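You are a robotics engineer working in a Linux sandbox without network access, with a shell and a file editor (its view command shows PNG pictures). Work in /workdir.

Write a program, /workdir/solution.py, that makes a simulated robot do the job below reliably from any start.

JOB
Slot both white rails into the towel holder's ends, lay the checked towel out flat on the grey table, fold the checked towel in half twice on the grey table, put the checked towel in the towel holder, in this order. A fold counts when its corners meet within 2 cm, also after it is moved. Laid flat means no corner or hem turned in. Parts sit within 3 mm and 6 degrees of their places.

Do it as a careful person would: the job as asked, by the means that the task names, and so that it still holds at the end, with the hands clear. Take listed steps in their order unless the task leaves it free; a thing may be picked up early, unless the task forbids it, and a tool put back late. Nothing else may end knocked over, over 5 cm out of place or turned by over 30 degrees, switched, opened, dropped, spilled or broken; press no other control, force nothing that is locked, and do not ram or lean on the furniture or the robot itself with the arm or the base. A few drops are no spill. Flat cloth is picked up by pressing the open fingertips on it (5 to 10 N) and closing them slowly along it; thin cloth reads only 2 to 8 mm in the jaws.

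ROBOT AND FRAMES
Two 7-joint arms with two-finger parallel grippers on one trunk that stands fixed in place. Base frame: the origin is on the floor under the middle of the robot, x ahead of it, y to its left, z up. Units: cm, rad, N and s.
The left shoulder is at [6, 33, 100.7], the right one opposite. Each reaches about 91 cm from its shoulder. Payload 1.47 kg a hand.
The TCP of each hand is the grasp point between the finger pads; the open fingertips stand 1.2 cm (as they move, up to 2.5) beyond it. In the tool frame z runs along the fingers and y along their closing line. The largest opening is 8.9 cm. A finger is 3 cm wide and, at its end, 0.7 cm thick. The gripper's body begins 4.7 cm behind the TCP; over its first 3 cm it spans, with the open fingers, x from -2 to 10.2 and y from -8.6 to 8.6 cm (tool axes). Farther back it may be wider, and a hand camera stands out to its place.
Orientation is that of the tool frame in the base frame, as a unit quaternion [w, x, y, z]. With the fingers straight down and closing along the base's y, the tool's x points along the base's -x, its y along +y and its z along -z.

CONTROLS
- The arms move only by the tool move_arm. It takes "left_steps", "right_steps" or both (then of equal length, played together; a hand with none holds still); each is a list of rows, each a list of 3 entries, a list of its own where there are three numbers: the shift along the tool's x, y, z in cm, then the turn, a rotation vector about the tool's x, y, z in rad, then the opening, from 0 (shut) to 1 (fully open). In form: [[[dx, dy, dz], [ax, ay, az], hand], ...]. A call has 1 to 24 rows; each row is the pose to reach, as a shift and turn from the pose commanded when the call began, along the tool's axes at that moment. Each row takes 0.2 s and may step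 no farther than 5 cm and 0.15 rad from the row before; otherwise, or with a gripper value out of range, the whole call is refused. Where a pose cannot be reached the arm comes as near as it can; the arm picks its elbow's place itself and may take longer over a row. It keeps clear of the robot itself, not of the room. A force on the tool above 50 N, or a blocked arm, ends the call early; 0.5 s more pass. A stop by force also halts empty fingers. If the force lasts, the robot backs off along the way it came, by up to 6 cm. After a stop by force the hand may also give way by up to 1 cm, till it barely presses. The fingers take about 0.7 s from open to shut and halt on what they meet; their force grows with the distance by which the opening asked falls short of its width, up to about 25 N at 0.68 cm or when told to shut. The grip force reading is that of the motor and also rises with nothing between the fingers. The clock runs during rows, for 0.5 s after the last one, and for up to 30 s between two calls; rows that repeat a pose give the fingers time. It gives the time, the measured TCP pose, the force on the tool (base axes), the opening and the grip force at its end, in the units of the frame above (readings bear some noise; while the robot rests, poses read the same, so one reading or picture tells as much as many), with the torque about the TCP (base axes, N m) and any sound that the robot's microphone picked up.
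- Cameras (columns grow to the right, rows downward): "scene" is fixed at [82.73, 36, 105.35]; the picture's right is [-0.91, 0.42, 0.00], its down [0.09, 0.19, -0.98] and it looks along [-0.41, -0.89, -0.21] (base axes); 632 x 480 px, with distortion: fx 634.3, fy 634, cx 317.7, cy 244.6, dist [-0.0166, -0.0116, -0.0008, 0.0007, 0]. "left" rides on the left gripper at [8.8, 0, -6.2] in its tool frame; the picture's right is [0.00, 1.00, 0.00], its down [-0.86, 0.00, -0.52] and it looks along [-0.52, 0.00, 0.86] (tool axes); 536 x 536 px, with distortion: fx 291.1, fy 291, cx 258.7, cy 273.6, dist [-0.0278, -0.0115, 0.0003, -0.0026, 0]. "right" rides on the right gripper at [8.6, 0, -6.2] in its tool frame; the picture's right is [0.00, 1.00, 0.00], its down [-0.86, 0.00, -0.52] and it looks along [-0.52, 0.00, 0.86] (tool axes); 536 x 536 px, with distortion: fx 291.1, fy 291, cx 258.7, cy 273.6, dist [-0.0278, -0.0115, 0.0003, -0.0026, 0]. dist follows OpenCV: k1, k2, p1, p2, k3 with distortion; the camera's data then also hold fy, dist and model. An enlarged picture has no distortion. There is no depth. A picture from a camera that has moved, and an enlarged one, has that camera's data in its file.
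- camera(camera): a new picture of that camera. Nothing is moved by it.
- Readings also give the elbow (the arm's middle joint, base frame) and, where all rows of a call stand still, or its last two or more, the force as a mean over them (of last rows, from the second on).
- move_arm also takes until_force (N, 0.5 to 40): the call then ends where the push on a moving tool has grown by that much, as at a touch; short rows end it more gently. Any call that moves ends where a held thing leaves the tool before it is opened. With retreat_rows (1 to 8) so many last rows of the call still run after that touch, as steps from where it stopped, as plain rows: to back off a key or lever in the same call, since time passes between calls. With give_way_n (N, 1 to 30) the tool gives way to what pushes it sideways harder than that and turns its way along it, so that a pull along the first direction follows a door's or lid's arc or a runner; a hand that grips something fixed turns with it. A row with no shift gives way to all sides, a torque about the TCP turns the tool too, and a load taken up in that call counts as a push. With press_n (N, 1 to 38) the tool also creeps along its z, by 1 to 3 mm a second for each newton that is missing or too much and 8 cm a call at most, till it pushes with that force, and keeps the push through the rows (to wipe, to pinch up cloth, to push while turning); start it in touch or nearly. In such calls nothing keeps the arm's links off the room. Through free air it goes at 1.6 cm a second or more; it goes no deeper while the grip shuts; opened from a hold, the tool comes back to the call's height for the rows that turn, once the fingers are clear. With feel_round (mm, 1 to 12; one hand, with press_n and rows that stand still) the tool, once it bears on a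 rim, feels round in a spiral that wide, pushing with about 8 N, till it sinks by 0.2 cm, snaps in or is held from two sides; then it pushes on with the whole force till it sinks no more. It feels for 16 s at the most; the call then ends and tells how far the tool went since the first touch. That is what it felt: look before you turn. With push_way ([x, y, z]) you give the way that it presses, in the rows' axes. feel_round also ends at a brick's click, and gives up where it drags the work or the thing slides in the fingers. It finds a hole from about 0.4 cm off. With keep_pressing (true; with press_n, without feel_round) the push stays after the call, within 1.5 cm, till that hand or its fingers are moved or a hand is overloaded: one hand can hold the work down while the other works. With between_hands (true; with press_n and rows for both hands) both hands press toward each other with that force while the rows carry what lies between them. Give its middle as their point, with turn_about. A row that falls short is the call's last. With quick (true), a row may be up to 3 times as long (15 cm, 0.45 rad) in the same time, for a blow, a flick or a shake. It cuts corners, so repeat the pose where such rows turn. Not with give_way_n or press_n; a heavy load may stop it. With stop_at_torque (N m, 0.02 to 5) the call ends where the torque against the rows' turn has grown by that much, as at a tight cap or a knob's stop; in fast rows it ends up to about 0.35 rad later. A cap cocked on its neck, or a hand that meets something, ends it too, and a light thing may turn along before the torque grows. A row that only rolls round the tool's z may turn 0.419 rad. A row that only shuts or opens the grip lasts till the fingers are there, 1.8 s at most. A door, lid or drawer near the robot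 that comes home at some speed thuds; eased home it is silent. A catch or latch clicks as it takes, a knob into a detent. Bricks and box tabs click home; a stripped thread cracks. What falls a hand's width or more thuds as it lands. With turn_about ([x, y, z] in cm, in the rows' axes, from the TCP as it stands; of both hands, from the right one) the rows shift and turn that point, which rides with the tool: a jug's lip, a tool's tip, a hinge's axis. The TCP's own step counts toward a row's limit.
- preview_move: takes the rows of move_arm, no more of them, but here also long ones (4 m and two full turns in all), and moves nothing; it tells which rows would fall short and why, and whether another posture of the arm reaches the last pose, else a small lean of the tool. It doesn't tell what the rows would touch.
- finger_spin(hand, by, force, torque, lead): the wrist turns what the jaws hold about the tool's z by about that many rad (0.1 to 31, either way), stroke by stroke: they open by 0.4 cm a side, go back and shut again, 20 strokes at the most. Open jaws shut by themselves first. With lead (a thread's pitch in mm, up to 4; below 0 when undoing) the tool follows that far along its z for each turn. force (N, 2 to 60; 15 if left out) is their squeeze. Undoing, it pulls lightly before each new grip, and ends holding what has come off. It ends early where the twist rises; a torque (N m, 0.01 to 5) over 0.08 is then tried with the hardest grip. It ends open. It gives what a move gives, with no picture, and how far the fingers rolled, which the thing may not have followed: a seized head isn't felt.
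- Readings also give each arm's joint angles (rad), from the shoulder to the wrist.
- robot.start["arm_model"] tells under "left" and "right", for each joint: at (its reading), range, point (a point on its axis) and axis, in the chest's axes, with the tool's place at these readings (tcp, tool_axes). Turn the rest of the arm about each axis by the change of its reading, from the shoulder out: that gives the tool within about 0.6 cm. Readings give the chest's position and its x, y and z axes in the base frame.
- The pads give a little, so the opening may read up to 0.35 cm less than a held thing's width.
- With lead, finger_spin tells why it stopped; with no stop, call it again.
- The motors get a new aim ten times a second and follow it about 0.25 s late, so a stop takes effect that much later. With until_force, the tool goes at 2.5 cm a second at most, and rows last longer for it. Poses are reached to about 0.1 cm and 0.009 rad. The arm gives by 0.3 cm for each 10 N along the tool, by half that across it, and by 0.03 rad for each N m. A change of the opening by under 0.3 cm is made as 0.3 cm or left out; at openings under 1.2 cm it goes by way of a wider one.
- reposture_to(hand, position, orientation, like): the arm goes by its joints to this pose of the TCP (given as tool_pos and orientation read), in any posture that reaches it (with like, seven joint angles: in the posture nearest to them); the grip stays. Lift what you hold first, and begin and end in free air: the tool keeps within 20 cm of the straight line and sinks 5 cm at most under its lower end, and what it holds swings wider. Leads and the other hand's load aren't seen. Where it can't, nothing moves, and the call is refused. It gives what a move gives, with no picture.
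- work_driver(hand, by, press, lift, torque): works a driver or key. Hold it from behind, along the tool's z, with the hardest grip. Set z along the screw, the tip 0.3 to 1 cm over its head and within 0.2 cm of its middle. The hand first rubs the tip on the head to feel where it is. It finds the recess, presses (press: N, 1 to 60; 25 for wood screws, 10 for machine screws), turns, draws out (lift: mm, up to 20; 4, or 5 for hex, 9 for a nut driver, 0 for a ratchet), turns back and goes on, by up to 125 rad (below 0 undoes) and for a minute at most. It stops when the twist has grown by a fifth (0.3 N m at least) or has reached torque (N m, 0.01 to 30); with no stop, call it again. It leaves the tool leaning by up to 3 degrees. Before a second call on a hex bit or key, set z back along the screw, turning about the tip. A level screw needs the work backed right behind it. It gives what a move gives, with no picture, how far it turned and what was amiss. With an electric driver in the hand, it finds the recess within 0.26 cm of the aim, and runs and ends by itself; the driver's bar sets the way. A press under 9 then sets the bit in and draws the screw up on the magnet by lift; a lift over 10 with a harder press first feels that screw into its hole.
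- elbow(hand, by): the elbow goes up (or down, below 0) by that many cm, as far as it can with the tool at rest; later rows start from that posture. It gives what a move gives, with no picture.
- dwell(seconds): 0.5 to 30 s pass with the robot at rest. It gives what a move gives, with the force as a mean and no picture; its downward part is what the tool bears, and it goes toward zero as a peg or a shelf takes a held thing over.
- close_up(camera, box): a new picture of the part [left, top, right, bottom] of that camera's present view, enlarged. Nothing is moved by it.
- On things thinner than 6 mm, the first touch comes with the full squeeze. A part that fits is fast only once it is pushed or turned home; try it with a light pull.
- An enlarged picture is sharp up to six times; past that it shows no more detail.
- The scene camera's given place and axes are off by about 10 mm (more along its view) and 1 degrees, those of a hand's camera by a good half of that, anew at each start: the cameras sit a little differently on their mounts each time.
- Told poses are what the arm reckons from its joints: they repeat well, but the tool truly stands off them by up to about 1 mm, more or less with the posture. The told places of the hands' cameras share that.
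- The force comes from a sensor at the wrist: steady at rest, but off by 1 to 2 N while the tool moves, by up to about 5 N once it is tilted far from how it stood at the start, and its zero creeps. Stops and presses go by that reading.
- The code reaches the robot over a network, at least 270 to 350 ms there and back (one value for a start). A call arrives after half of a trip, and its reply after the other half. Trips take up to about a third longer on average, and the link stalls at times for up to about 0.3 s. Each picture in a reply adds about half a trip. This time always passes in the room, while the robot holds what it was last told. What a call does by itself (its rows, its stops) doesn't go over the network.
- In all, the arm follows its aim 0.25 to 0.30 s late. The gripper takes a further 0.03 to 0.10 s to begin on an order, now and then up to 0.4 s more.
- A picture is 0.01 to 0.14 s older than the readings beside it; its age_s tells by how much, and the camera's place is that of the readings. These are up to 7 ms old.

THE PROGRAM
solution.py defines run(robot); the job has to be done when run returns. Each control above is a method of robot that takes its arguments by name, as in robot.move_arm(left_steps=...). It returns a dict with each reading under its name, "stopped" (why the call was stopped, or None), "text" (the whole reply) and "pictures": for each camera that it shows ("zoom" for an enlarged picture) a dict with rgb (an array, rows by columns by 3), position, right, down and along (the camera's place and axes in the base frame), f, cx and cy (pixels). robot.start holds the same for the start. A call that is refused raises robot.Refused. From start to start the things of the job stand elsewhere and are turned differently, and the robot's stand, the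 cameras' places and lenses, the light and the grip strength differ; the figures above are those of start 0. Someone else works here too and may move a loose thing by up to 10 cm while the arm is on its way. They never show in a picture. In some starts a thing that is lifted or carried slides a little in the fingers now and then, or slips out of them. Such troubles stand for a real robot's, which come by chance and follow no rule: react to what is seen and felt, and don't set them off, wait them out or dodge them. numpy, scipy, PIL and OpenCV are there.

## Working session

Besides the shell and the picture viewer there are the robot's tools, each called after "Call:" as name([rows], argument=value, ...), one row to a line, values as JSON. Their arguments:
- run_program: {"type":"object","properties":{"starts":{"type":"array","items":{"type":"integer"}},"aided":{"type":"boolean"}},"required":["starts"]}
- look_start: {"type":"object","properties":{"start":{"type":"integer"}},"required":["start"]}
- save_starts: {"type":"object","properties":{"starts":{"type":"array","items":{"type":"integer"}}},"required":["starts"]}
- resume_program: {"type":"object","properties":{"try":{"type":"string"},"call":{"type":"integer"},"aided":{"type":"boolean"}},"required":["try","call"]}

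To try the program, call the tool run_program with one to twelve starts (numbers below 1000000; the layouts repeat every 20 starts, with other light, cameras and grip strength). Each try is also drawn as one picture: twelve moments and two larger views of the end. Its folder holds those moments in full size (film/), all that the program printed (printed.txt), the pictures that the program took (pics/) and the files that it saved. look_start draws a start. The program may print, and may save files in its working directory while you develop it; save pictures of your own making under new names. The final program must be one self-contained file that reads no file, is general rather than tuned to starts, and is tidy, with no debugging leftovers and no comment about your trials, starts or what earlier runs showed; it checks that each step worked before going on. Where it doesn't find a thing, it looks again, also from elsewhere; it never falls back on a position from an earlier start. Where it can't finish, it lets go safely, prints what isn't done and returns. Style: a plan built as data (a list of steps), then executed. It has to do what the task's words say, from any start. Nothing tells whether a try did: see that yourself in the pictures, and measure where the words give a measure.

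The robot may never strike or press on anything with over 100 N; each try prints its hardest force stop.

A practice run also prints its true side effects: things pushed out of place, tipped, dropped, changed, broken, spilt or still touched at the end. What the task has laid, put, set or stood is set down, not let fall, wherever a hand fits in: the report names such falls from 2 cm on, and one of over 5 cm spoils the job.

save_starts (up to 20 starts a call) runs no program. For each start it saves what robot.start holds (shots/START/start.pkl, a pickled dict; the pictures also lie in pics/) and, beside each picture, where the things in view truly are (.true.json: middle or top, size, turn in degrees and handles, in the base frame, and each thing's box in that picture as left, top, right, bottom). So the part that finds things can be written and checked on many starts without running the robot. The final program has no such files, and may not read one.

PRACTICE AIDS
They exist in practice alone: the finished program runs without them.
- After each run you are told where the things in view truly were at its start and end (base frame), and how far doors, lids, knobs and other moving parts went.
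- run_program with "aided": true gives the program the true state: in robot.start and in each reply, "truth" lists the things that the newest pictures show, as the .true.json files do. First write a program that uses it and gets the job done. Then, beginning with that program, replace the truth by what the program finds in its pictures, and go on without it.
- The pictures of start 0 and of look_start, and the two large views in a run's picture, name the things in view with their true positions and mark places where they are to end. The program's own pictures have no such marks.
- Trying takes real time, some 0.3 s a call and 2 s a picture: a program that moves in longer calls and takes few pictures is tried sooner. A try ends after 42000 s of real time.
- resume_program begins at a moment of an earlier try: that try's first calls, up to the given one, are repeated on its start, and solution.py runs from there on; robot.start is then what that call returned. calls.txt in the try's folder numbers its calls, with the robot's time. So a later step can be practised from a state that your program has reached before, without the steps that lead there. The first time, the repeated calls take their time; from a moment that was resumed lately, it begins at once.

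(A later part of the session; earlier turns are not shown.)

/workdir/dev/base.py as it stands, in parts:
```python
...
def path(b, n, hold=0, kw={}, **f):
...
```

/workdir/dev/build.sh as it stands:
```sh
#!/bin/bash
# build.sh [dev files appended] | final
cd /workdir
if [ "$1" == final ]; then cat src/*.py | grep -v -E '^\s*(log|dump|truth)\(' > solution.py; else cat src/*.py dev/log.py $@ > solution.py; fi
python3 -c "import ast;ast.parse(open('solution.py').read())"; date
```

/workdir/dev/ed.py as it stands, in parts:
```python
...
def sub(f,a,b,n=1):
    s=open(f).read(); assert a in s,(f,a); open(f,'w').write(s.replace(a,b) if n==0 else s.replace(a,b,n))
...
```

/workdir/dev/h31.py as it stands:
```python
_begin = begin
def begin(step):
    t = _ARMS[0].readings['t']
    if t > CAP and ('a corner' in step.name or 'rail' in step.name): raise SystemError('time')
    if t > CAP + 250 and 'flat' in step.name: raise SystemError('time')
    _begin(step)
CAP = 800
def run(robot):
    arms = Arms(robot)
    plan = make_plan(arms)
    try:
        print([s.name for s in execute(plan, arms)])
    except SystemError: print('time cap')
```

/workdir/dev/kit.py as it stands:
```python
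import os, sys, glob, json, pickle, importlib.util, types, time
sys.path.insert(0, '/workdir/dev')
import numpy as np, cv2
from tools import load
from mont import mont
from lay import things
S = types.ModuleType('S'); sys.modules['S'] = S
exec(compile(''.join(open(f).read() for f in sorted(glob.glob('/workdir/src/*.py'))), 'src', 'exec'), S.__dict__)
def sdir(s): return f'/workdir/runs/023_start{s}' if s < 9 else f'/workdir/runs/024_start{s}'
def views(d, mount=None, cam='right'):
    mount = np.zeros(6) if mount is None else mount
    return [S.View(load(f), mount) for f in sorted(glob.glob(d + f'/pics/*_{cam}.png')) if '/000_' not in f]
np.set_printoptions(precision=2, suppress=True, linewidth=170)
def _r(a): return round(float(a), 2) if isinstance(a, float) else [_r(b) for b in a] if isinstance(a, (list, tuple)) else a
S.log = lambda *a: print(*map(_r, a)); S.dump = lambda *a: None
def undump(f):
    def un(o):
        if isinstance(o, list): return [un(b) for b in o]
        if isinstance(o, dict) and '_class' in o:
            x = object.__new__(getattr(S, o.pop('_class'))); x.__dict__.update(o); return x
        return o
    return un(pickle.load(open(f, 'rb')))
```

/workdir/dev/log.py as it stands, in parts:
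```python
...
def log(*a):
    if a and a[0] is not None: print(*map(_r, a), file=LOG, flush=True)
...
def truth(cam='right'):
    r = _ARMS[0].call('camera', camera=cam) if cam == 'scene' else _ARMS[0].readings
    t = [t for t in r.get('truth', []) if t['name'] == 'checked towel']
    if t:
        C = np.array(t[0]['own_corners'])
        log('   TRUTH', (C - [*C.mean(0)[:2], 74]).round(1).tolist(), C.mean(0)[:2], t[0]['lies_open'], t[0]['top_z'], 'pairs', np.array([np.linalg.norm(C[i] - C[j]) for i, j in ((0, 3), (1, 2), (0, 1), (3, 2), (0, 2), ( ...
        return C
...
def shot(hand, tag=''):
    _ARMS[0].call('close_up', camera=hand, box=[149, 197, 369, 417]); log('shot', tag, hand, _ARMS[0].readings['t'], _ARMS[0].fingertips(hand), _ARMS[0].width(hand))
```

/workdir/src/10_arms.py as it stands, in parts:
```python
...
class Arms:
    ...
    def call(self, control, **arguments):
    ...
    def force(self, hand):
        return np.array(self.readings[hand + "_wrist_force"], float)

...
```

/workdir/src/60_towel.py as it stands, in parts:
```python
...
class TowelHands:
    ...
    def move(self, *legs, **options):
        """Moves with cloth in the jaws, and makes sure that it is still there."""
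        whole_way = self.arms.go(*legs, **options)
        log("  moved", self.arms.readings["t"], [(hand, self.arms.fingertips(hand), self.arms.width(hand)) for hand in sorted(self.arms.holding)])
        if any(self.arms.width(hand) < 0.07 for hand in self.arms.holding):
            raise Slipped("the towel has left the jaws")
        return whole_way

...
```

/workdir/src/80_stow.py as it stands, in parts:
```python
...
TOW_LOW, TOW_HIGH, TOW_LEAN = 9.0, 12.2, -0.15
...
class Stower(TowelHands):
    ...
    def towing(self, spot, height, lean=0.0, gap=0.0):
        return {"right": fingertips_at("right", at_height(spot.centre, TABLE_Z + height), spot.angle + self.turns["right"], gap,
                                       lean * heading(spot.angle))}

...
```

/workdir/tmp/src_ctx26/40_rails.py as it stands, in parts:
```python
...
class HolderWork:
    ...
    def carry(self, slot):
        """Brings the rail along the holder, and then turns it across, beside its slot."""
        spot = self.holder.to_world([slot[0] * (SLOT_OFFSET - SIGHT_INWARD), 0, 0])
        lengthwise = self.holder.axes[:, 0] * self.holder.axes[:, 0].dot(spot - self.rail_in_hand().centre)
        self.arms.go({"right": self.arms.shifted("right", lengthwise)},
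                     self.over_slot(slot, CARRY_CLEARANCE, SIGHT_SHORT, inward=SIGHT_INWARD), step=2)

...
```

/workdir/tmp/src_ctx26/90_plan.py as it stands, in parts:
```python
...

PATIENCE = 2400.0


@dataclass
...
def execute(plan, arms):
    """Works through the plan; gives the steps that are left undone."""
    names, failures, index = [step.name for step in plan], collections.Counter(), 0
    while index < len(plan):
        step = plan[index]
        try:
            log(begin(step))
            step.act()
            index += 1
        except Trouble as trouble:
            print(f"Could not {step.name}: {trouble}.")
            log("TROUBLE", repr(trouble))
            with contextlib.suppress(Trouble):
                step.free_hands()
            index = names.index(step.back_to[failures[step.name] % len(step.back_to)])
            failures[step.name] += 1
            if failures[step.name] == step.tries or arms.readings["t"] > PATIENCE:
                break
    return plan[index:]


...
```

```bash
cd /workdir; cat > dev/unusedvars.py <<'E'
import ast
t = ast.parse(open('solution.py').read())
for f in ast.walk(t):
    if isinstance(f, ast.FunctionDef):
        st = {n.id for n in ast.walk(f) if isinstance(n, ast.Name) and isinstance(n.ctx, ast.Store)} | {a.arg for a in f.args.args}
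        ld = {n.id for n in ast.walk(f) if isinstance(n, ast.Name) and isinstance(n.ctx, ast.Load)}
        u = st - ld - {'_', 'self'}
        if u: print(f.name, f.lineno, u)
E
python3 dev/unusedvars.py; grep -n "def force" -B2 -A4 src/10_arms.py; cat src/70_folds.py | sed -n 60,230p; awk 'length>125' solution.py | wc -l
```

```text
123-        return self.readings[hand + "_gripper_width"]
124-
125:    def force(self, hand):
126-        return np.array(self.readings[hand + "_wrist_force"], float)
127-
128-    def here(self, hand):
129-        """The present pose as an Aim."""
        self.crease = Spot(ends.mean(0), nearest_turn(angle_of(ends[1] - ends[0]) - PI / 2, ahead)).moved(0, (right - left) / 2)
        self.half = (np.linalg.norm(ends[1] - ends[0]) - left - right) / 2
        self.flap = np.linalg.norm(sides, axis=1).mean() / 2
        self.turns = dict.fromkeys(HANDS, fold.turn + nearest_turn(angle_of(sides.sum(0)) - self.crease.angle, 0))
        log("crease", self.crease.centre, math.degrees(self.crease.angle), "skew", 1000 * (self.turns["left"] - fold.turn))
        self.arms.go(self.pair(self.crease, self.half + 4, 21, gap=CREASE_GAP))
        return {hand: (self.crease.at(0, SIDE[hand] * self.half), self.crease.angle + self.turns[hand]) for hand in HANDS}

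    def pinch_single(self):
        places = self.find_crease(FIRST_FOLD)
        self.margins = self.spreader.cloth.stripes(self.crease.angle).offsets
        log("margins", self.margins)
        self.pinch(places, CREASE_GAP)

    def pinch_ridge(self, hand, point, yaw):
        """Pinches a ridge in both layers. If the lower one does not come along, or too much does, it tries a little beside.

        The fingers press only till the ridge stands, since they would pin the lower layer down.
        """
        shifts = list(RIDGE_SHIFTS[hand])
        while shifts:
            places = {hand: (point + shifts.pop(0) * heading(self.crease.angle), yaw)}
            self.touch_down(places, RIDGE_GAP)
            self.work_jaws(places, [RIDGE_GAP, *np.linspace(RIDGE_GAP, RIDGE_STANDS, 5)], press_n=PRESS)
            self.arms.call("dwell", seconds=0.5)
            self.work_jaws(places, [RIDGE_STANDS] * 3 + [2.2, 0.0], rise=0.8)
            log("pinch", [(hand, self.arms.fingertips(hand), self.arms.width(hand), self.arms.force(hand)[2])])
            if not excess(self.arms.width(hand), *TWO_LAYERS):
                self.arms.holding.add(hand)
                return
            if self.arms.width(hand) > TWO_LAYERS[1]:
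                shifts.reverse()
            self.flatten_ridge(places)
        raise Missed("the jaws do not catch the lower layer")

    def flatten_ridge(self, places):
        self.arms.go(self.over(places, TABLE_Z + 0.4, 0.0), step=1.4)
        self.unpinch(places, CREASE_GAP, HOVER_Z)

    def pinch_double(self):
        """Raises a ridge from the edge where the layers are joined, and then pinches it at the hems."""
        places = self.find_crease(SECOND_FOLD)
        self.pinch_ridge("right", *places["right"])
        span = 2 * self.half - 3
        lifted = self.crease.at(0, span - math.sqrt(span**2 - RIDGE_LIFT**2) - self.half)
        self.move(self.over({"right": (lifted, places["right"][1])}, TABLE_Z + 0.3 + RIDGE_LIFT, 0.0), step=1.4)
        try:
            self.pinch_ridge("left", *places["left"])
        except Missed:
            self.flatten_ridge({"right": places["right"]})
            raise
        truth('scene')

    def fold_path(self, fold, landing, lean):
        """The legs that carry the hanging towel to a landing, poise it, lay it down in one quick stroke, and leave it.

        The first fold's stroke swings the hems out, so that they trail as they touch and no corner turns under. Each stroke
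        ends with a jerk, which takes up the slack that friction would leave in the outer layers. A stage is a way ahead
        of where the crease is to lie, a height and a lean.
        """
        crease, drop, low = self.crease, self.flap - 1.2, min(lean, LOW_LEAN)
        end = landing.moved(-drop / 2)
        start = end.moved(drop + RUN_UP)

        def legs(stages, gap=0.0):
            return [self.pair(end.moved(ahead), self.half, height, leant, gap) for ahead, height, leant in stages]

        def hanging(*stages):
            return [(drop + RUN_UP - back, drop + over, lean) for back, over in stages]

        carry = [self.pair(Spot(crease.centre + share * (start.centre - crease.centre), crease.angle + share * (start.angle - crease.angle)),
                           self.half, drop + 4) for share in np.linspace(0, 1, 5)]
        if fold.double:
            ready, stroke = hanging((0, 4), (1, 1.2)), hanging((12, -5)) + [(9.5, 4, (lean + low) / 2)]
        else:
            ready, stroke = hanging((0, 3.5)), hanging((5, 3), (10, 3), (5, 3), (0, 3), (9, -2), (16, -9)) + [(13.5, 6.5, lean), (9, 3.5, lean)]
        jerk = [(ahead, height, low) for ahead, height in ((7.5, 1.5), (7.5, 1.5), (10, 2.3), (13, 3), (13, 3), (3.5, 2), (1.5, 1.2), (0.5, 1), (0, 0.8))]
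        leave = [(-RETREAT * math.sin(low), 0.35 + RETREAT * math.cos(low), low), (4, 19, low)]
        return carry, legs(ready), legs(stroke + jerk), legs(leave, 1.5)

    def choose_landing(self, fold):
        """The best place for the folded towel that the arms can follow it to, and the lean that they manage there."""
        landings = list(self.spreader.table.spots(*fold.landing))
        for k, less in sorted(itertools.product(range(len(landings)), range(4)), key=lambda way: way[0] + 5 * way[1]):
            way = landings[k], fold.lean * (1 - 0.15 * less)
            if self.arms.can_go(*itertools.chain(*self.fold_path(fold, *way))):
                return way
        return landings[0], 0.3

    def poise(self, fold, landing, lean):
        """Lifts the towel and takes it to where its stroke begins; gives the lean there, which is less if the arms meet."""
        carry = self.fold_path(fold, landing, lean)[0]
        self.move(carry[0], step=2.5)
        truth('scene')
        if fold.double and min(self.arms.width(hand) for hand in HANDS) < TWO_LAYERS[0]:
            raise Slipped("the lower layer has left the jaws")
        for share in (1.0, 0.8, 0.55):
            ready = self.fold_path(fold, landing, share * lean)[1]
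            with contextlib.suppress(OutOfReach):
                self.move(*carry[1:], ready[0], step=2, rest=3)
                self.move(ready[-1], step=2)
                return share * lean
            carry = []
        raise OutOfReach("the arms cannot hold the towel where it is to be laid")

    def fold(self, fold):
        """Lifts the pinched crease and lays the towel down."""
        landing, lean = self.choose_landing(fold)
        log("landing", landing.centre, math.degrees(landing.angle), lean)
        stroke, leave = self.fold_path(fold, landing, self.poise(fold, landing, lean))[2:]
        log("hover", [self.arms.readings[hand + "_joint angles"] for hand in HANDS])
        truth('scene')
        self.arms.dash(stroke)
        log("laid", [self.arms.readings[hand + "_joint angles"] for hand in HANDS])
        truth('scene')
        self.spreader.where, self.packet = landing.centre, Spot(landing.centre, landing.angle + fold.double * PI / 2)
        self.arms.holding.clear()
        self.arms.go({hand: self.arms.shifted(hand, 0, 1.5) for hand in HANDS})
        with contextlib.suppress(Trouble):
            self.arms.go(leave[0], step=1)
            self.arms.go(leave[1])
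        log("left", [self.arms.readings[hand + "_joint angles"] for hand in HANDS])
        with contextlib.suppress(Trouble):
            self.arms.park()

    def locate(self, outline):
        """Finds where the folded towel lies now."""
        corners = self.spreader.observe(outline.distance, outline.ground).quadrangle()[0]
        angle = angle_of((corners[[0, 3]] - corners[[1, 2]]).sum(0)) + outline.turn
        self.packet = Spot(corners.mean(0), nearest_turn(angle, self.packet.angle))
        self.spreader.hems = left_of(heading(angle))
        dump("packet", self.packet)

    def top_corner(self, stripes):
        """The top layer's corner, as its stripes place it."""
        inward = [nearest_turn(shift, 1.0, CHECK_SIZE) for shift in stripes.offsets - self.margins]
        return Corner(stripes.corner + np.linalg.solve(stripes.ways, inward), np.array([-left_of(stripes.ways[0]), left_of(stripes.ways[1])]), 0.0)

    def corner_spread(self, top):
        """About how far apart the four corners of the twice folded towel lie.

        Other layers show where they stand proud of the top one. The bottom layer is as much too narrow as the top one is too wide.
        """
        cloth = self.spreader.cloth
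        across, along = ((cloth.outline - top.tip) @ np.linalg.inv(top.edges)).T
        around = np.hypot(across, along) < 4 + cloth.gap_to(top.tip)
        opposite = (across > 10) & (abs(along - 3.75) < 2.25)
        if not opposite.any():
            return math.inf
        beside, beyond = abs(across[around].min()), abs(along[around].min())
        lag = max(2 * np.median(across[opposite]) + 0.5 - TOWEL_WIDTH, 0)
        log("proud", beyond, beside, "lag", lag)
        return max(1.2 * beside, 1.2 * beyond, 0.4 + 0.68 * (beside + beyond) + lag)

    def check(self, outline):
        """Sees from the folded towel's outline and stripes that its corners meet."""
        self.locate(outline)
        cloth = self.spreader.cloth
        (corners, stray), stripes = cloth.quadrangle(), cloth.stripes(self.packet.angle)
        sides, (length, width) = side_lengths(corners), cloth.chart.box_round(cloth.mask & cloth.yellow)[2:]
        self.spreader.top_corner = top = self.top_corner(stripes)
        spread = math.dist(top.tip, stripes.corner) if outline is HALF else self.corner_spread(top)
        log("spread", spread, "stray white", stripes.stray, top.tip)
        log("folded", sides, stray, (length, width), corners.ravel())
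        truth()
        if max(spread, stray, length - outline.length, width - outline.width, abs(sides[1] - sides[3])) > CORNER_PLAY or stripes.stray > STRAY_WHITE:
            raise Trouble("the towel's corners do not meet")
        if outline is not STOWED and self.spreader.table.room(corners, "low things").min() < 0:
            raise Trouble("the folded towel does not lie on the bare table")


58
```

```bash
cd /workdir; grep -n -B7 -A4 "truth('scene')" src/60_towel.py src/80_stow.py | cut -c1-170; grep -n -B6 -A4 'shot(' src/80_stow.py | cut -c1-170; grep -n "cost" src/60_towel.py | cut -c1-170; grep -n "dwell" src/*; awk '{ if (length>m) m=length } END {print m}' solution.py; grep -n -B3 -A1 "^# ----" solution.py | head -80
```

```text
src/60_towel.py-277-    def lay_flaps(self, spot, way):
src/60_towel.py-278-        """Lays the two corners that hang between the hands on the table, and frees the right hand.
src/60_towel.py-279-
src/60_towel.py-280-        They point ahead (way 1) or back (-1), so that the one that ends the left hand's hem lies on top.
src/60_towel.py-281-        """
src/60_towel.py-282-        line = spot.moved(0, self.half - 24.5)
src/60_towel.py-283-        self.move(self.pair(line.moved(8), self.half, 37), step=2.5, rest=1)
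src/60_towel.py:284:        truth('scene')
src/60_towel.py-285-        self.swing(-9 * heading(line.angle), 4)
src/60_towel.py-286-        self.move(self.pair(line.moved(16 * way), self.half, 33), step=2, rest=2)
src/60_towel.py:287:        truth('scene')
src/60_towel.py-288-        self.move(*[self.pair(line.moved(ahead * way), self.half, height) for ahead, height in ((-5, 22), (-16, 11))], step=2.5)
src/60_towel.py-289-        with contextlib.suppress(OutOfReach):
src/60_towel.py-290-            self.move({**self.tips("left", spot.at(-15 * way, 24), 12 - way), **self.tips("right", spot.at(-17 * way, -11), 2)}, step=2.5)
src/60_towel.py-291-        self.release(["right"])
--
src/60_towel.py-324-        """Lays the towel down toward the robot, so that its free hem lies open; the rest piles up at the lane's near end."""
src/60_towel.py-325-        half, lane = self.half, self.lane
src/60_towel.py-326-        self.hang()
src/60_towel.py-327-        start = self.farthest(half, 73)
src/60_towel.py-328-        run = min(start - 20 - self.nearest(-26, half, CLOSEST_LOW), 36)
src/60_towel.py-329-        path = [(start - 20, 38), (start - 20 - run, 38 - run), (start - 20 - run + min(36 - run, 6), 2)]
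src/60_towel.py-330-        self.move(self.abreast(start, half, HEM_DROP), step=2.5, rest=3)
src/60_towel.py:331:        truth('scene')
src/60_towel.py-332-        self.move(*[self.abreast(ahead, half, height) for ahead, height in path], step=2.5)
src/60_towel.py-333-        self.release(HANDS)
src/60_towel.py-334-        self.where, self.hems = lane.at(start - 17 - run / 2), left_of(heading(lane.angle))
src/60_towel.py-335-
--
src/80_stow.py-160-        self.arms.holding.clear()
src/80_stow.py-161-        self.arms.go(self.towing(spot, height), *[self.towing(spot.moved(0.5 - gap / 2), height, gap=gap) for gap in np.linspace(1.3, 4.8, 6)], rest=2)
src/80_stow.py-162-        self.raise_hands(["right"])
src/80_stow.py-163-
src/80_stow.py-164-    def tow(self):
src/80_stow.py-165-        grip, path = self.folder.packet.moved(GRIP_DEPTH - PACKET_LENGTH / 2), self.route.tow()
src/80_stow.py-166-        self.move(self.towing(grip.moved(-3), TOW_LOW, TOW_LEAN), step=1.5, rest=1)
src/80_stow.py:167:        truth('scene')
src/80_stow.py-168-        self.move(*[self.towing(*place) for place in path[:2]], step=1.5)
src/80_stow.py:169:        truth('scene')
src/80_stow.py-170-        self.move(*[self.towing(*place) for place in path[2:]], step=1.4, rest=1)
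src/80_stow.py-171-        log("stow force", self.arms.force("right"))
src/80_stow.py:172:        truth('scene')
src/80_stow.py-173-        self.let_go(*path[-1][:2])
src/80_stow.py-174-        self.spreader.where, self.folder.packet = self.route.home.centre, self.route.home
src/80_stow.py-175-
src/80_stow.py-176-    def check(self):
146-        arms.go(*[pose(outer, PIN_DEPTH, 0) for outer in [-SCOOP_OUTSIDE] * 3 + [*np.linspace(-SCOOP_OUTSIDE, ARCH_FOOT, 11)]], press_n=PRESS)
147-        log("scooping", arms.fingertips("right"), arms.width("right"), arms.force("right"), arms.here("right").lean)
148-        arms.call("dwell", seconds=0.5)
149-        arms.go(*[pose(ARCH_FOOT, PIN_DEPTH, 0.8)] * 2, *[pose(GRIP_DEPTH - half, GRIP_DEPTH + half, 0.75) for half in (0.7, 0.0)], rest=1)
150-        log("scoop", arms.fingertips("right"), arms.width("right"))
151-        arms.go(self.towing(edge.moved(GRIP_DEPTH - 0.3), 2.5), step=1, rest=1)
152:        log(shot("right", "scoop"))
153-
154-    def towing(self, spot, height, lean=0.0, gap=0.0):
155-        return {"right": fingertips_at("right", at_height(spot.centre, TABLE_Z + height), spot.angle + self.turns["right"], gap,
156-                                       lean * heading(spot.angle))}
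157:        """The ways to pinch a corner, each a cost, a point, a yaw and the turn that then points the cloth at the other hand.
182:            ways = [(2 * corner.flaw + cost + sum(4 * math.cos(yaw - old_yaw)**2 + 1 for old, old_yaw in tried if math.dist(old, point) < 7),
184:                    for corner in find_corners() for cost, point, yaw, turn in self.corner_grips(hand, corner, extra)]
187:            cost, corner, point, yaw, self.turns[hand] = min(ways, key=lambda way: way[0])
188:            log("grip", hand, cost, point, yaw, self.turns[hand])
454:        def cost(hand, yaw):
459:        hand, yaw = min(itertools.product(HANDS, (spot.angle + PI / 2, spot.angle - PI / 2)), key=lambda way: cost(*way))
src/60_towel.py:96:        self.arms.call("dwell", seconds=1.0)
src/70_folds.py:84:            self.arms.call("dwell", seconds=0.5)
src/80_stow.py:148:        arms.call("dwell", seconds=0.5)
156
74-    return np.asarray(centre)[:2] + signs[:, :1] * length * along + signs[:, 1:] * width * left_of(along)
75-
76-
77:# ---------------------------------------------------------------- arms
78-
--
320-        return self.pos(hand) + tip_length(self.width(hand)) * self.axes(hand)[:, 2]
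321-
322-
323:# ---------------------------------------------------------------- pictures
324-
--
466-        return mask > 0
467-
468-
469:# ---------------------------------------------------------------- seeing the holder and the rails
470-
--
745-    return bodies, mount, shares
746-
747-
748:# ---------------------------------------------------------------- slotting the rails
749-
--
1044-        self.require(2)
1045-
1046-
1047:# ---------------------------------------------------------------- seeing the towel and the free table
1048-
--
1311-            costs[np.hypot(30 * (angles[:, None] - angles[k]), np.linalg.norm(centres - centres[j], axis=1)) < 4] = np.inf
1312-
1313-
1314:# ---------------------------------------------------------------- spreading the towel
1315-
--
1820-            self.release([hand])
1821-        arms.park(keepers)
1822-
1823:# ---------------------------------------------------------------- folding the towel
1824-
--
2034-            raise Trouble("the folded towel does not lie on the bare table")
2035-
2036-
2037:# ---------------------------------------------------------------- putting the folded towel in the holder
2038-
--
2206-            raise Trouble("the towel is not wholly inside the holder")
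2207-
2208-
2209:# ---------------------------------------------------------------- the plan
2210-
```

```bash
cd /workdir; cat runs/105_start339/printed.txt | head; sed -n 1,5p runs/105_start339/calls.txt | cut -c1-200; ls runs/105_start339 | head -60 | tr '\n' ' '; sed -n 90,98p src/60_towel.py; sed -n 100,135p src/10_arms.py; sed -n 176,200p src/60_towel.py
```

```text
Could not slot the first rail: stopped in row 15 (right hand): the held thing left the tool; the commanded pose is now the measured one.
Could not see that it lies folded in the holder: the towel's corners do not meet.
Could not see that it lies folded in the holder: the towel's corners do not meet.
Could not see that the second fold meets: the towel's corners do not meet.
Could not see that the second fold meets: the towel's corners do not meet.
time cap
1 5.5 s move_arm
2 6.6 s move_arm
3 10.0 s move_arm
4 10.4 s camera
5 15.4 s move_arm
calls.txt dump_01_examine.pkl dump_02_examine.pkl dump_03_examine.pkl dump_04_cloth.pkl dump_05_cloth.pkl dump_06_cloth.pkl dump_07_cloth.pkl dump_08_cloth.pkl dump_09_cloth.pkl dump_10_cloth.pkl dump_11_cloth.pkl dump_12_cloth.pkl dump_13_packet.pkl dump_14_cloth.pkl dump_15_packet.pkl dump_16_cloth.pkl dump_17_packet.pkl dump_18_cloth.pkl dump_19_packet.pkl dump_20_cloth.pkl dump_21_packet.pkl dump_22_cloth.pkl dump_23_cloth.pkl dump_24_cloth.pkl dump_25_cloth.pkl dump_26_cloth.pkl dump_27_cloth.pkl dump_28_cloth.pkl dump_29_cloth.pkl dump_30_cloth.pkl dump_31_cloth.pkl dump_32_cloth.pkl dump_33_cloth.pkl dump_34_cloth.pkl dump_35_cloth.pkl dump_36_cloth.pkl dump_37_cloth.pkl dump_38_cloth.pkl dump_39_packet.pkl dump_40_cloth.pkl dump_41_packet.pkl dump_42_cloth.pkl dump_43_packet.pkl film film.png log.txt pics printed.txt solution.py state_0000.0.pkl state_0006.6.pkl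 state_0032.0.pkl state_0036.1.pkl state_0067.6.pkl state_0070.8.pkl state_0110.2.pkl state_0159.4.pkl state_0168.8.pkl state_0202.6.pkl 
    def swing(self, stroke, rows=6):
        """Swings the hanging towel by this stroke and back, in so many rows, so that corners caught in its folds fall out."""
        start = {hand: (self.arms.pos(hand), self.arms.axes(hand)) for hand in self.arms.holding}
        self.arms.play([{hand: (pos + at_height(stroke * (1 - math.cos(phase)) / 2, 0), axes, 0.0) for hand, (pos, axes) in start.items()}
                        for phase in np.arange(1, 3 * rows + 1) * 2 * PI / rows], quick=True)
        self.arms.call("dwell", seconds=1.0)


    def __init__(self, robot):
        self.robot = robot
        self.readings = dict(robot.start)
        self.gap = {hand: self.width(hand) for hand in HANDS}
        self.holding = set()

    def call(self, control, **arguments):
        try:
            reply = getattr(self.robot, control)(**arguments)
        except self.robot.Refused as refusal:
            raise Trouble(f"{control} was refused: {refusal}") from refusal
        if control != "preview_move":
            self.readings.update(reply)
        return reply

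    def pos(self, hand):
        return np.array(self.readings[hand + "_tool_pos"], float)

    def axes(self, hand):
        w, x, y, z = self.readings[hand + "_orientation"]
        return Rotation.from_quat([x, y, z, w]).as_matrix()

    def width(self, hand):
        return self.readings[hand + "_gripper_width"]

    def force(self, hand):
        return np.array(self.readings[hand + "_wrist_force"], float)

    def here(self, hand):
        """The present pose as an Aim."""
        aim = Aim.of(self.pos(hand), self.axes(hand))
        roll = self.readings[hand + "_joint angles"][6] * (1 if hand == "left" else -1)
        return replace(aim, yaw=nearest_turn(aim.yaw, easy_yaw(hand, aim.pos) + roll, 2 * PI), gap=self.gap[hand])

    def _frames(self, legs, step):
        """Poses, one for each row, that lead through the legs; a leg maps hands to Aims."""
                   abs(wanted - held) + 0.3 * abs(along @ lead)), point, yaw, held - lane.angle

    def pinch_corner(self, hand, find_corners, complaint):
        """Pinches the handiest corner that is found, and gives it. After a miss it looks again, tries another way and asks less of the grip."""
        tried = []
        for extra, least, most in ((0.0, ONE_FOLD, MANY_LAYERS), (0.0, ONE_LAYER, MANY_LAYERS), (1.2, ONE_LAYER, math.inf)):
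            ways = [(2 * corner.flaw + cost + sum(4 * math.cos(yaw - old_yaw)**2 + 1 for old, old_yaw in tried if math.dist(old, point) < 7),
                     corner, point, yaw, turn)
                    for corner in find_corners() for cost, point, yaw, turn in self.corner_grips(hand, corner, extra)]
            if not ways:
                raise Trouble(complaint)
            cost, corner, point, yaw, self.turns[hand] = min(ways, key=lambda way: way[0])
            log("grip", hand, cost, point, yaw, self.turns[hand])
            with contextlib.suppress(Missed, OutOfReach):
                self.pinch({hand: (point, yaw)}, PINCH_GAP, least, most)
                return corner
            self.raise_hands([hand])
            tried.append((point, yaw))
        raise Trouble("the towel's corner cannot be pinched")

    def tips(self, hand, point, height):
        return {hand: fingertips_at(hand, at_height(point, TABLE_Z + height), self.lane.angle + self.turns[hand], 0.0)}

    def abreast(self, ahead, half, height):
        return self.pair(self.lane.moved(ahead), half, height)
```

```bash
cd /workdir; rm -rf tmp/src_ctx27; cp -r src tmp/src_ctx27; cat > tmp/e.py <<'E'
from ed import *
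sub('src/10_arms.py', '''    def force(self, hand):
        return np.array(self.readings[hand + "_wrist_force"], float)

''', '')
sub('src/10_arms.py', '''    def pos(self, hand):
''', '''    def settle(self, seconds=0.5):
        """Holds still while the cloth comes to rest."""
        self.call("dwell", seconds=seconds)

    def pos(self, hand):
''')
sub('src/60_towel.py', 'self.arms.call("dwell", seconds=1.0)', 'self.arms.settle(1.0)')
sub('src/70_folds.py', 'self.arms.call("dwell", seconds=0.5)', 'self.arms.settle()')
sub('src/80_stow.py', 'arms.call("dwell", seconds=0.5)', 'arms.settle()')
sub('src/60_towel.py', '''            cost, corner, point, yaw, self.turns[hand] = min(ways, key=lambda way: way[0])
            log("grip", hand, cost, point, yaw, self.turns[hand])''', '''            corner, point, yaw, self.turns[hand] = min(ways, key=lambda way: way[0])[1:]
            log("grip", hand, point, yaw, self.turns[hand])''')
s = open('src/60_towel.py').read().replace("truth('scene')", "self.arms.settle()")
open('src/60_towel.py', 'w').write(s.rstrip('\n') + '\n\n\n')
sub('src/70_folds.py', '''            raise
        truth('scene')
''', '''            raise
''')
sub('src/70_folds.py', '''        self.move(carry[0], step=2.5)
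        truth('scene')
''', '''        self.move(carry[0], step=2.5, rest=2)
''')
s = open('src/70_folds.py').read().replace("truth('scene')", "self.arms.settle()")
open('src/70_folds.py', 'w').write(s)
sub('src/80_stow.py', '''TOW_LOW, TOW_LEAN), step=1.5, rest=1)
        truth('scene')
        self.move(*[self.towing(*place) for place in path[:2]], step=1.5)
        truth('scene')
''', '''TOW_LOW, TOW_LEAN), step=1.5, rest=3)
        self.move(*[self.towing(*place) for place in path[:2]], step=1.5, rest=2)
''')
sub('src/80_stow.py', "truth('scene')", "self.arms.settle()")
sub('src/80_stow.py', '''        log(shot("right", "scoop"))
''', '')
open('dev/log.py', 'a').write('Arms.force = lambda self, hand: np.array(self.readings[hand + "_wrist_force"], float)\n')
E
PYTHONPATH=dev python3 tmp/e.py; grep -n "def move" -A12 src/60_towel.py; bash dev/build.sh dev/h31.py; python3 dev/undef.py; cd dev; timeout 500 python3 mock.py $(cat all.txt) 2>&1 | tail -25
```

```text
74:    def move(self, *legs, **options):
75-        """Moves with cloth in the jaws, and makes sure that it is still there."""
76-        whole_way = self.arms.go(*legs, **options)
77-        log("  moved", self.arms.readings["t"], [(hand, self.arms.fingertips(hand), self.arms.width(hand)) for hand in sorted(self.arms.holding)])
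78-        if any(self.arms.width(hand) < 0.07 for hand in self.arms.holding):
79-            raise Slipped("the towel has left the jaws")
80-        return whole_way
81-
82-    def release(self, hands):
83-        self.arms.holding -= set(hands)
84-        self.arms.go({hand: self.arms.shifted(hand, 0, PINCH_GAP) for hand in hands})
85-        self.raise_hands(hands)
86-
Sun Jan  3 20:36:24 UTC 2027
undefined set()
unused {'shot', 'restore', 'peek'}
unknown attrs set()
059_start200 lane [ 58.   -10.17] 4 edge 29.0
Traceback (most recent call last):
  File "/workdir/dev/mock.py", line 61, in <module>
    do('corner',lambda:sp.pinch_corner('left',lambda:[corner(lane.at(5,8),-2.5)],''))
    ~~^^^^^^^^^^^^^^^^^^^^^^^^^^^^^^^^^^^^^^^^^^^^^^^^^^^^^^^^^^^^^^^^^^^^^^^^^^^^^^^
  File "/workdir/dev/mock.py", line 59, in do
    t=rb.t; f()
            ~^^
  File "/workdir/dev/mock.py", line 61, in <lambda>
    do('corner',lambda:sp.pinch_corner('left',lambda:[corner(lane.at(5,8),-2.5)],''))
                       ~~~~~~~~~~~~~~~^^^^^^^^^^^^^^^^^^^^^^^^^^^^^^^^^^^^^^^^^^^^^^
  File "src", line 1519, in pinch_corner
  File "src", line 1391, in pinch
AttributeError: 'Arms' object has no attribute 'force'
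```

```bash
cd /workdir/dev; sed -n 1,20p mock.py | cut -c1-200; cat lib.py 2>/dev/null | head -20; grep -l '"src"' *.py; grep -l "'src'" *.py
```

```text
"""Kinematics-only dry run of the towel steps: python3 mock.py RUN..."""
from kit import *
from scipy.spatial.transform import Rotation as R
from dataclasses import replace
import math
S.shot=S.peek=S.truth=lambda *a:None; S.keep=lambda *a:None
V='-v' in sys.argv
if not V: S.log=lambda *a:None
class Robot:
    class Refused(Exception): pass
    def __init__(s):
        s.p={'left':np.array([28.,38,108]),'right':np.array([21.,-66,108])}; s.a={h:S.orientation(math.pi) for h in s.p}; s.w={h:8.89 for h in s.p}; s.t=0; s.span=50; s.notes=[]
        s.start=s.reply()
    def reply(s,stopped=None):
        r=dict(t=s.t,stopped=stopped,text='')
        for h in s.p:
            x,y,z,w=R.from_matrix(s.a[h]).as_quat(); aim=S.Aim.of(s.p[h],s.a[h])
            roll=S.nearest_turn(aim.yaw-S.easy_yaw(h,s.p[h]),0,2*math.pi)*(1 if h=='left' else -1)
            r.update({h+'_tool_pos':s.p[h].tolist(),h+'_orientation':[w,x,y,z],h+'_gripper_width':max(s.w[h],.5),h+'_wrist_force':[0,0,0],h+'_joint angles':S.PLAIN_POSTURE[h][:6]+[roll]})
        return r
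kit.py
```

```bash
cd /workdir/dev; sed -i 's/^V=.-v. in sys.argv/S.Arms.force=lambda s,h:np.zeros(3)\n&/' mock.py; timeout 560 python3 mock.py $(cat all.txt) 2>&1 | tail -25 | cut -c1-200; cd ..; bash dev/build.sh final; python3 dev/undef.py; python3 dev/unusedvars.py
```

```text
059_start211 lane [ 58.   -19.48] 4 edge 29.0
   lies at [0. 0.]  near corners [81, 40, 30, 76]  L1 [ 52.   -12.48] 36  L2 [ 55.   -13.48] 0
   route -2 1.3 [ 77.1  -31.39] cost 5.2 room 4.0
057_start192 lane [57.    3.47] 0 edge 29.0
   lies at [0. 0.]  near corners [75, 31, 34, 77]  L1 [50.    3.47] 28  L2 [59.    2.47] -4
   route 11 0.85 [73.73 -6.95] cost 2.2 room 3.905124837953327
059_start213 lane [ 45.   -23.31] -4 edge 19.0
   lies at [0. 0.]  near corners [68, 33, 16, 62]  L1 [ 46.   -22.31] 0   fold2 25 ['left twist 2.5']
  L2 [ 58.   -24.31] 4
   route 81 0.0 [ 52.39 -27.75] cost 0.0 room 4.0
059_start214 lane [54.    3.38] 0 edge 24.0
   lies at [0. 0.]  near corners [72, 28, 32, 74]  L1 [47.    7.38] 32  L2 [59.    2.38] -4
   route 71 0.0 [59.42 -7.49] cost 0.0 room 3.5355339059327378
057_start195 lane [53.   -9.62] 0 edge 24.0
   lies at [0. 0.]  near corners [75, 35, 25, 71]  L1 [ 51.   -11.62] 36  L2 [56.   -4.62] -8
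   route 16 0.95 [ 76.89 -21.57] cost 3.0 room 4.0
056_start177 lane [48.   -7.36] 0 edge 19.0
   lies at [0. 0.]  near corners [69, 30, 21, 66]  L1 [54.   -3.36] 24  L2 [56.   -8.36] 0
   route 0 1.15 [ 76.13 -15.6 ] cost 4.2 room 4.031128874149275
053_start158 lane [54.   -8.82] 4 edge 24.0
   lies at [0. 0.]  near corners [74, 36, 27, 73]  L1 [51.   -7.82] 40  L2 [55.   -3.82] -8
   route 31 0.1 [ 78.57 -30.09] cost 0.1 room 3.0
057_start199 lane [54.    1.57] 0 edge 24.0
   lies at [0. 0.]  near corners [73, 29, 31, 73]  L1 [54.   -4.43] 52  L2 [56.   -3.43] -8
   route 140 -0.75 [35.13 -4.33] cost 1.7 room 2.0
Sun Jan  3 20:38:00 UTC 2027
undefined set()
unused set()
unknown attrs set()
```

```bash
cd /workdir; cat > tmp/e.py <<'E'
from ed import *
sub('src/90_plan.py', '''PATIENCE = 2400.0
''', '''PATIENCE = 2400.0
FAILED_FITS = (ValueError, IndexError, cv2.error)
''')
sub('src/90_plan.py', "except Trouble as trouble:", "except (Trouble, *FAILED_FITS) as trouble:")
E
PYTHONPATH=dev python3 tmp/e.py; bash dev/build.sh final; python3 dev/undef.py; python3 -c "import solution"; cp solution.py tmp/final_A.py
```

```text
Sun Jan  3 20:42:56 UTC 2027
undefined set()
unused set()
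unknown attrs set()
```

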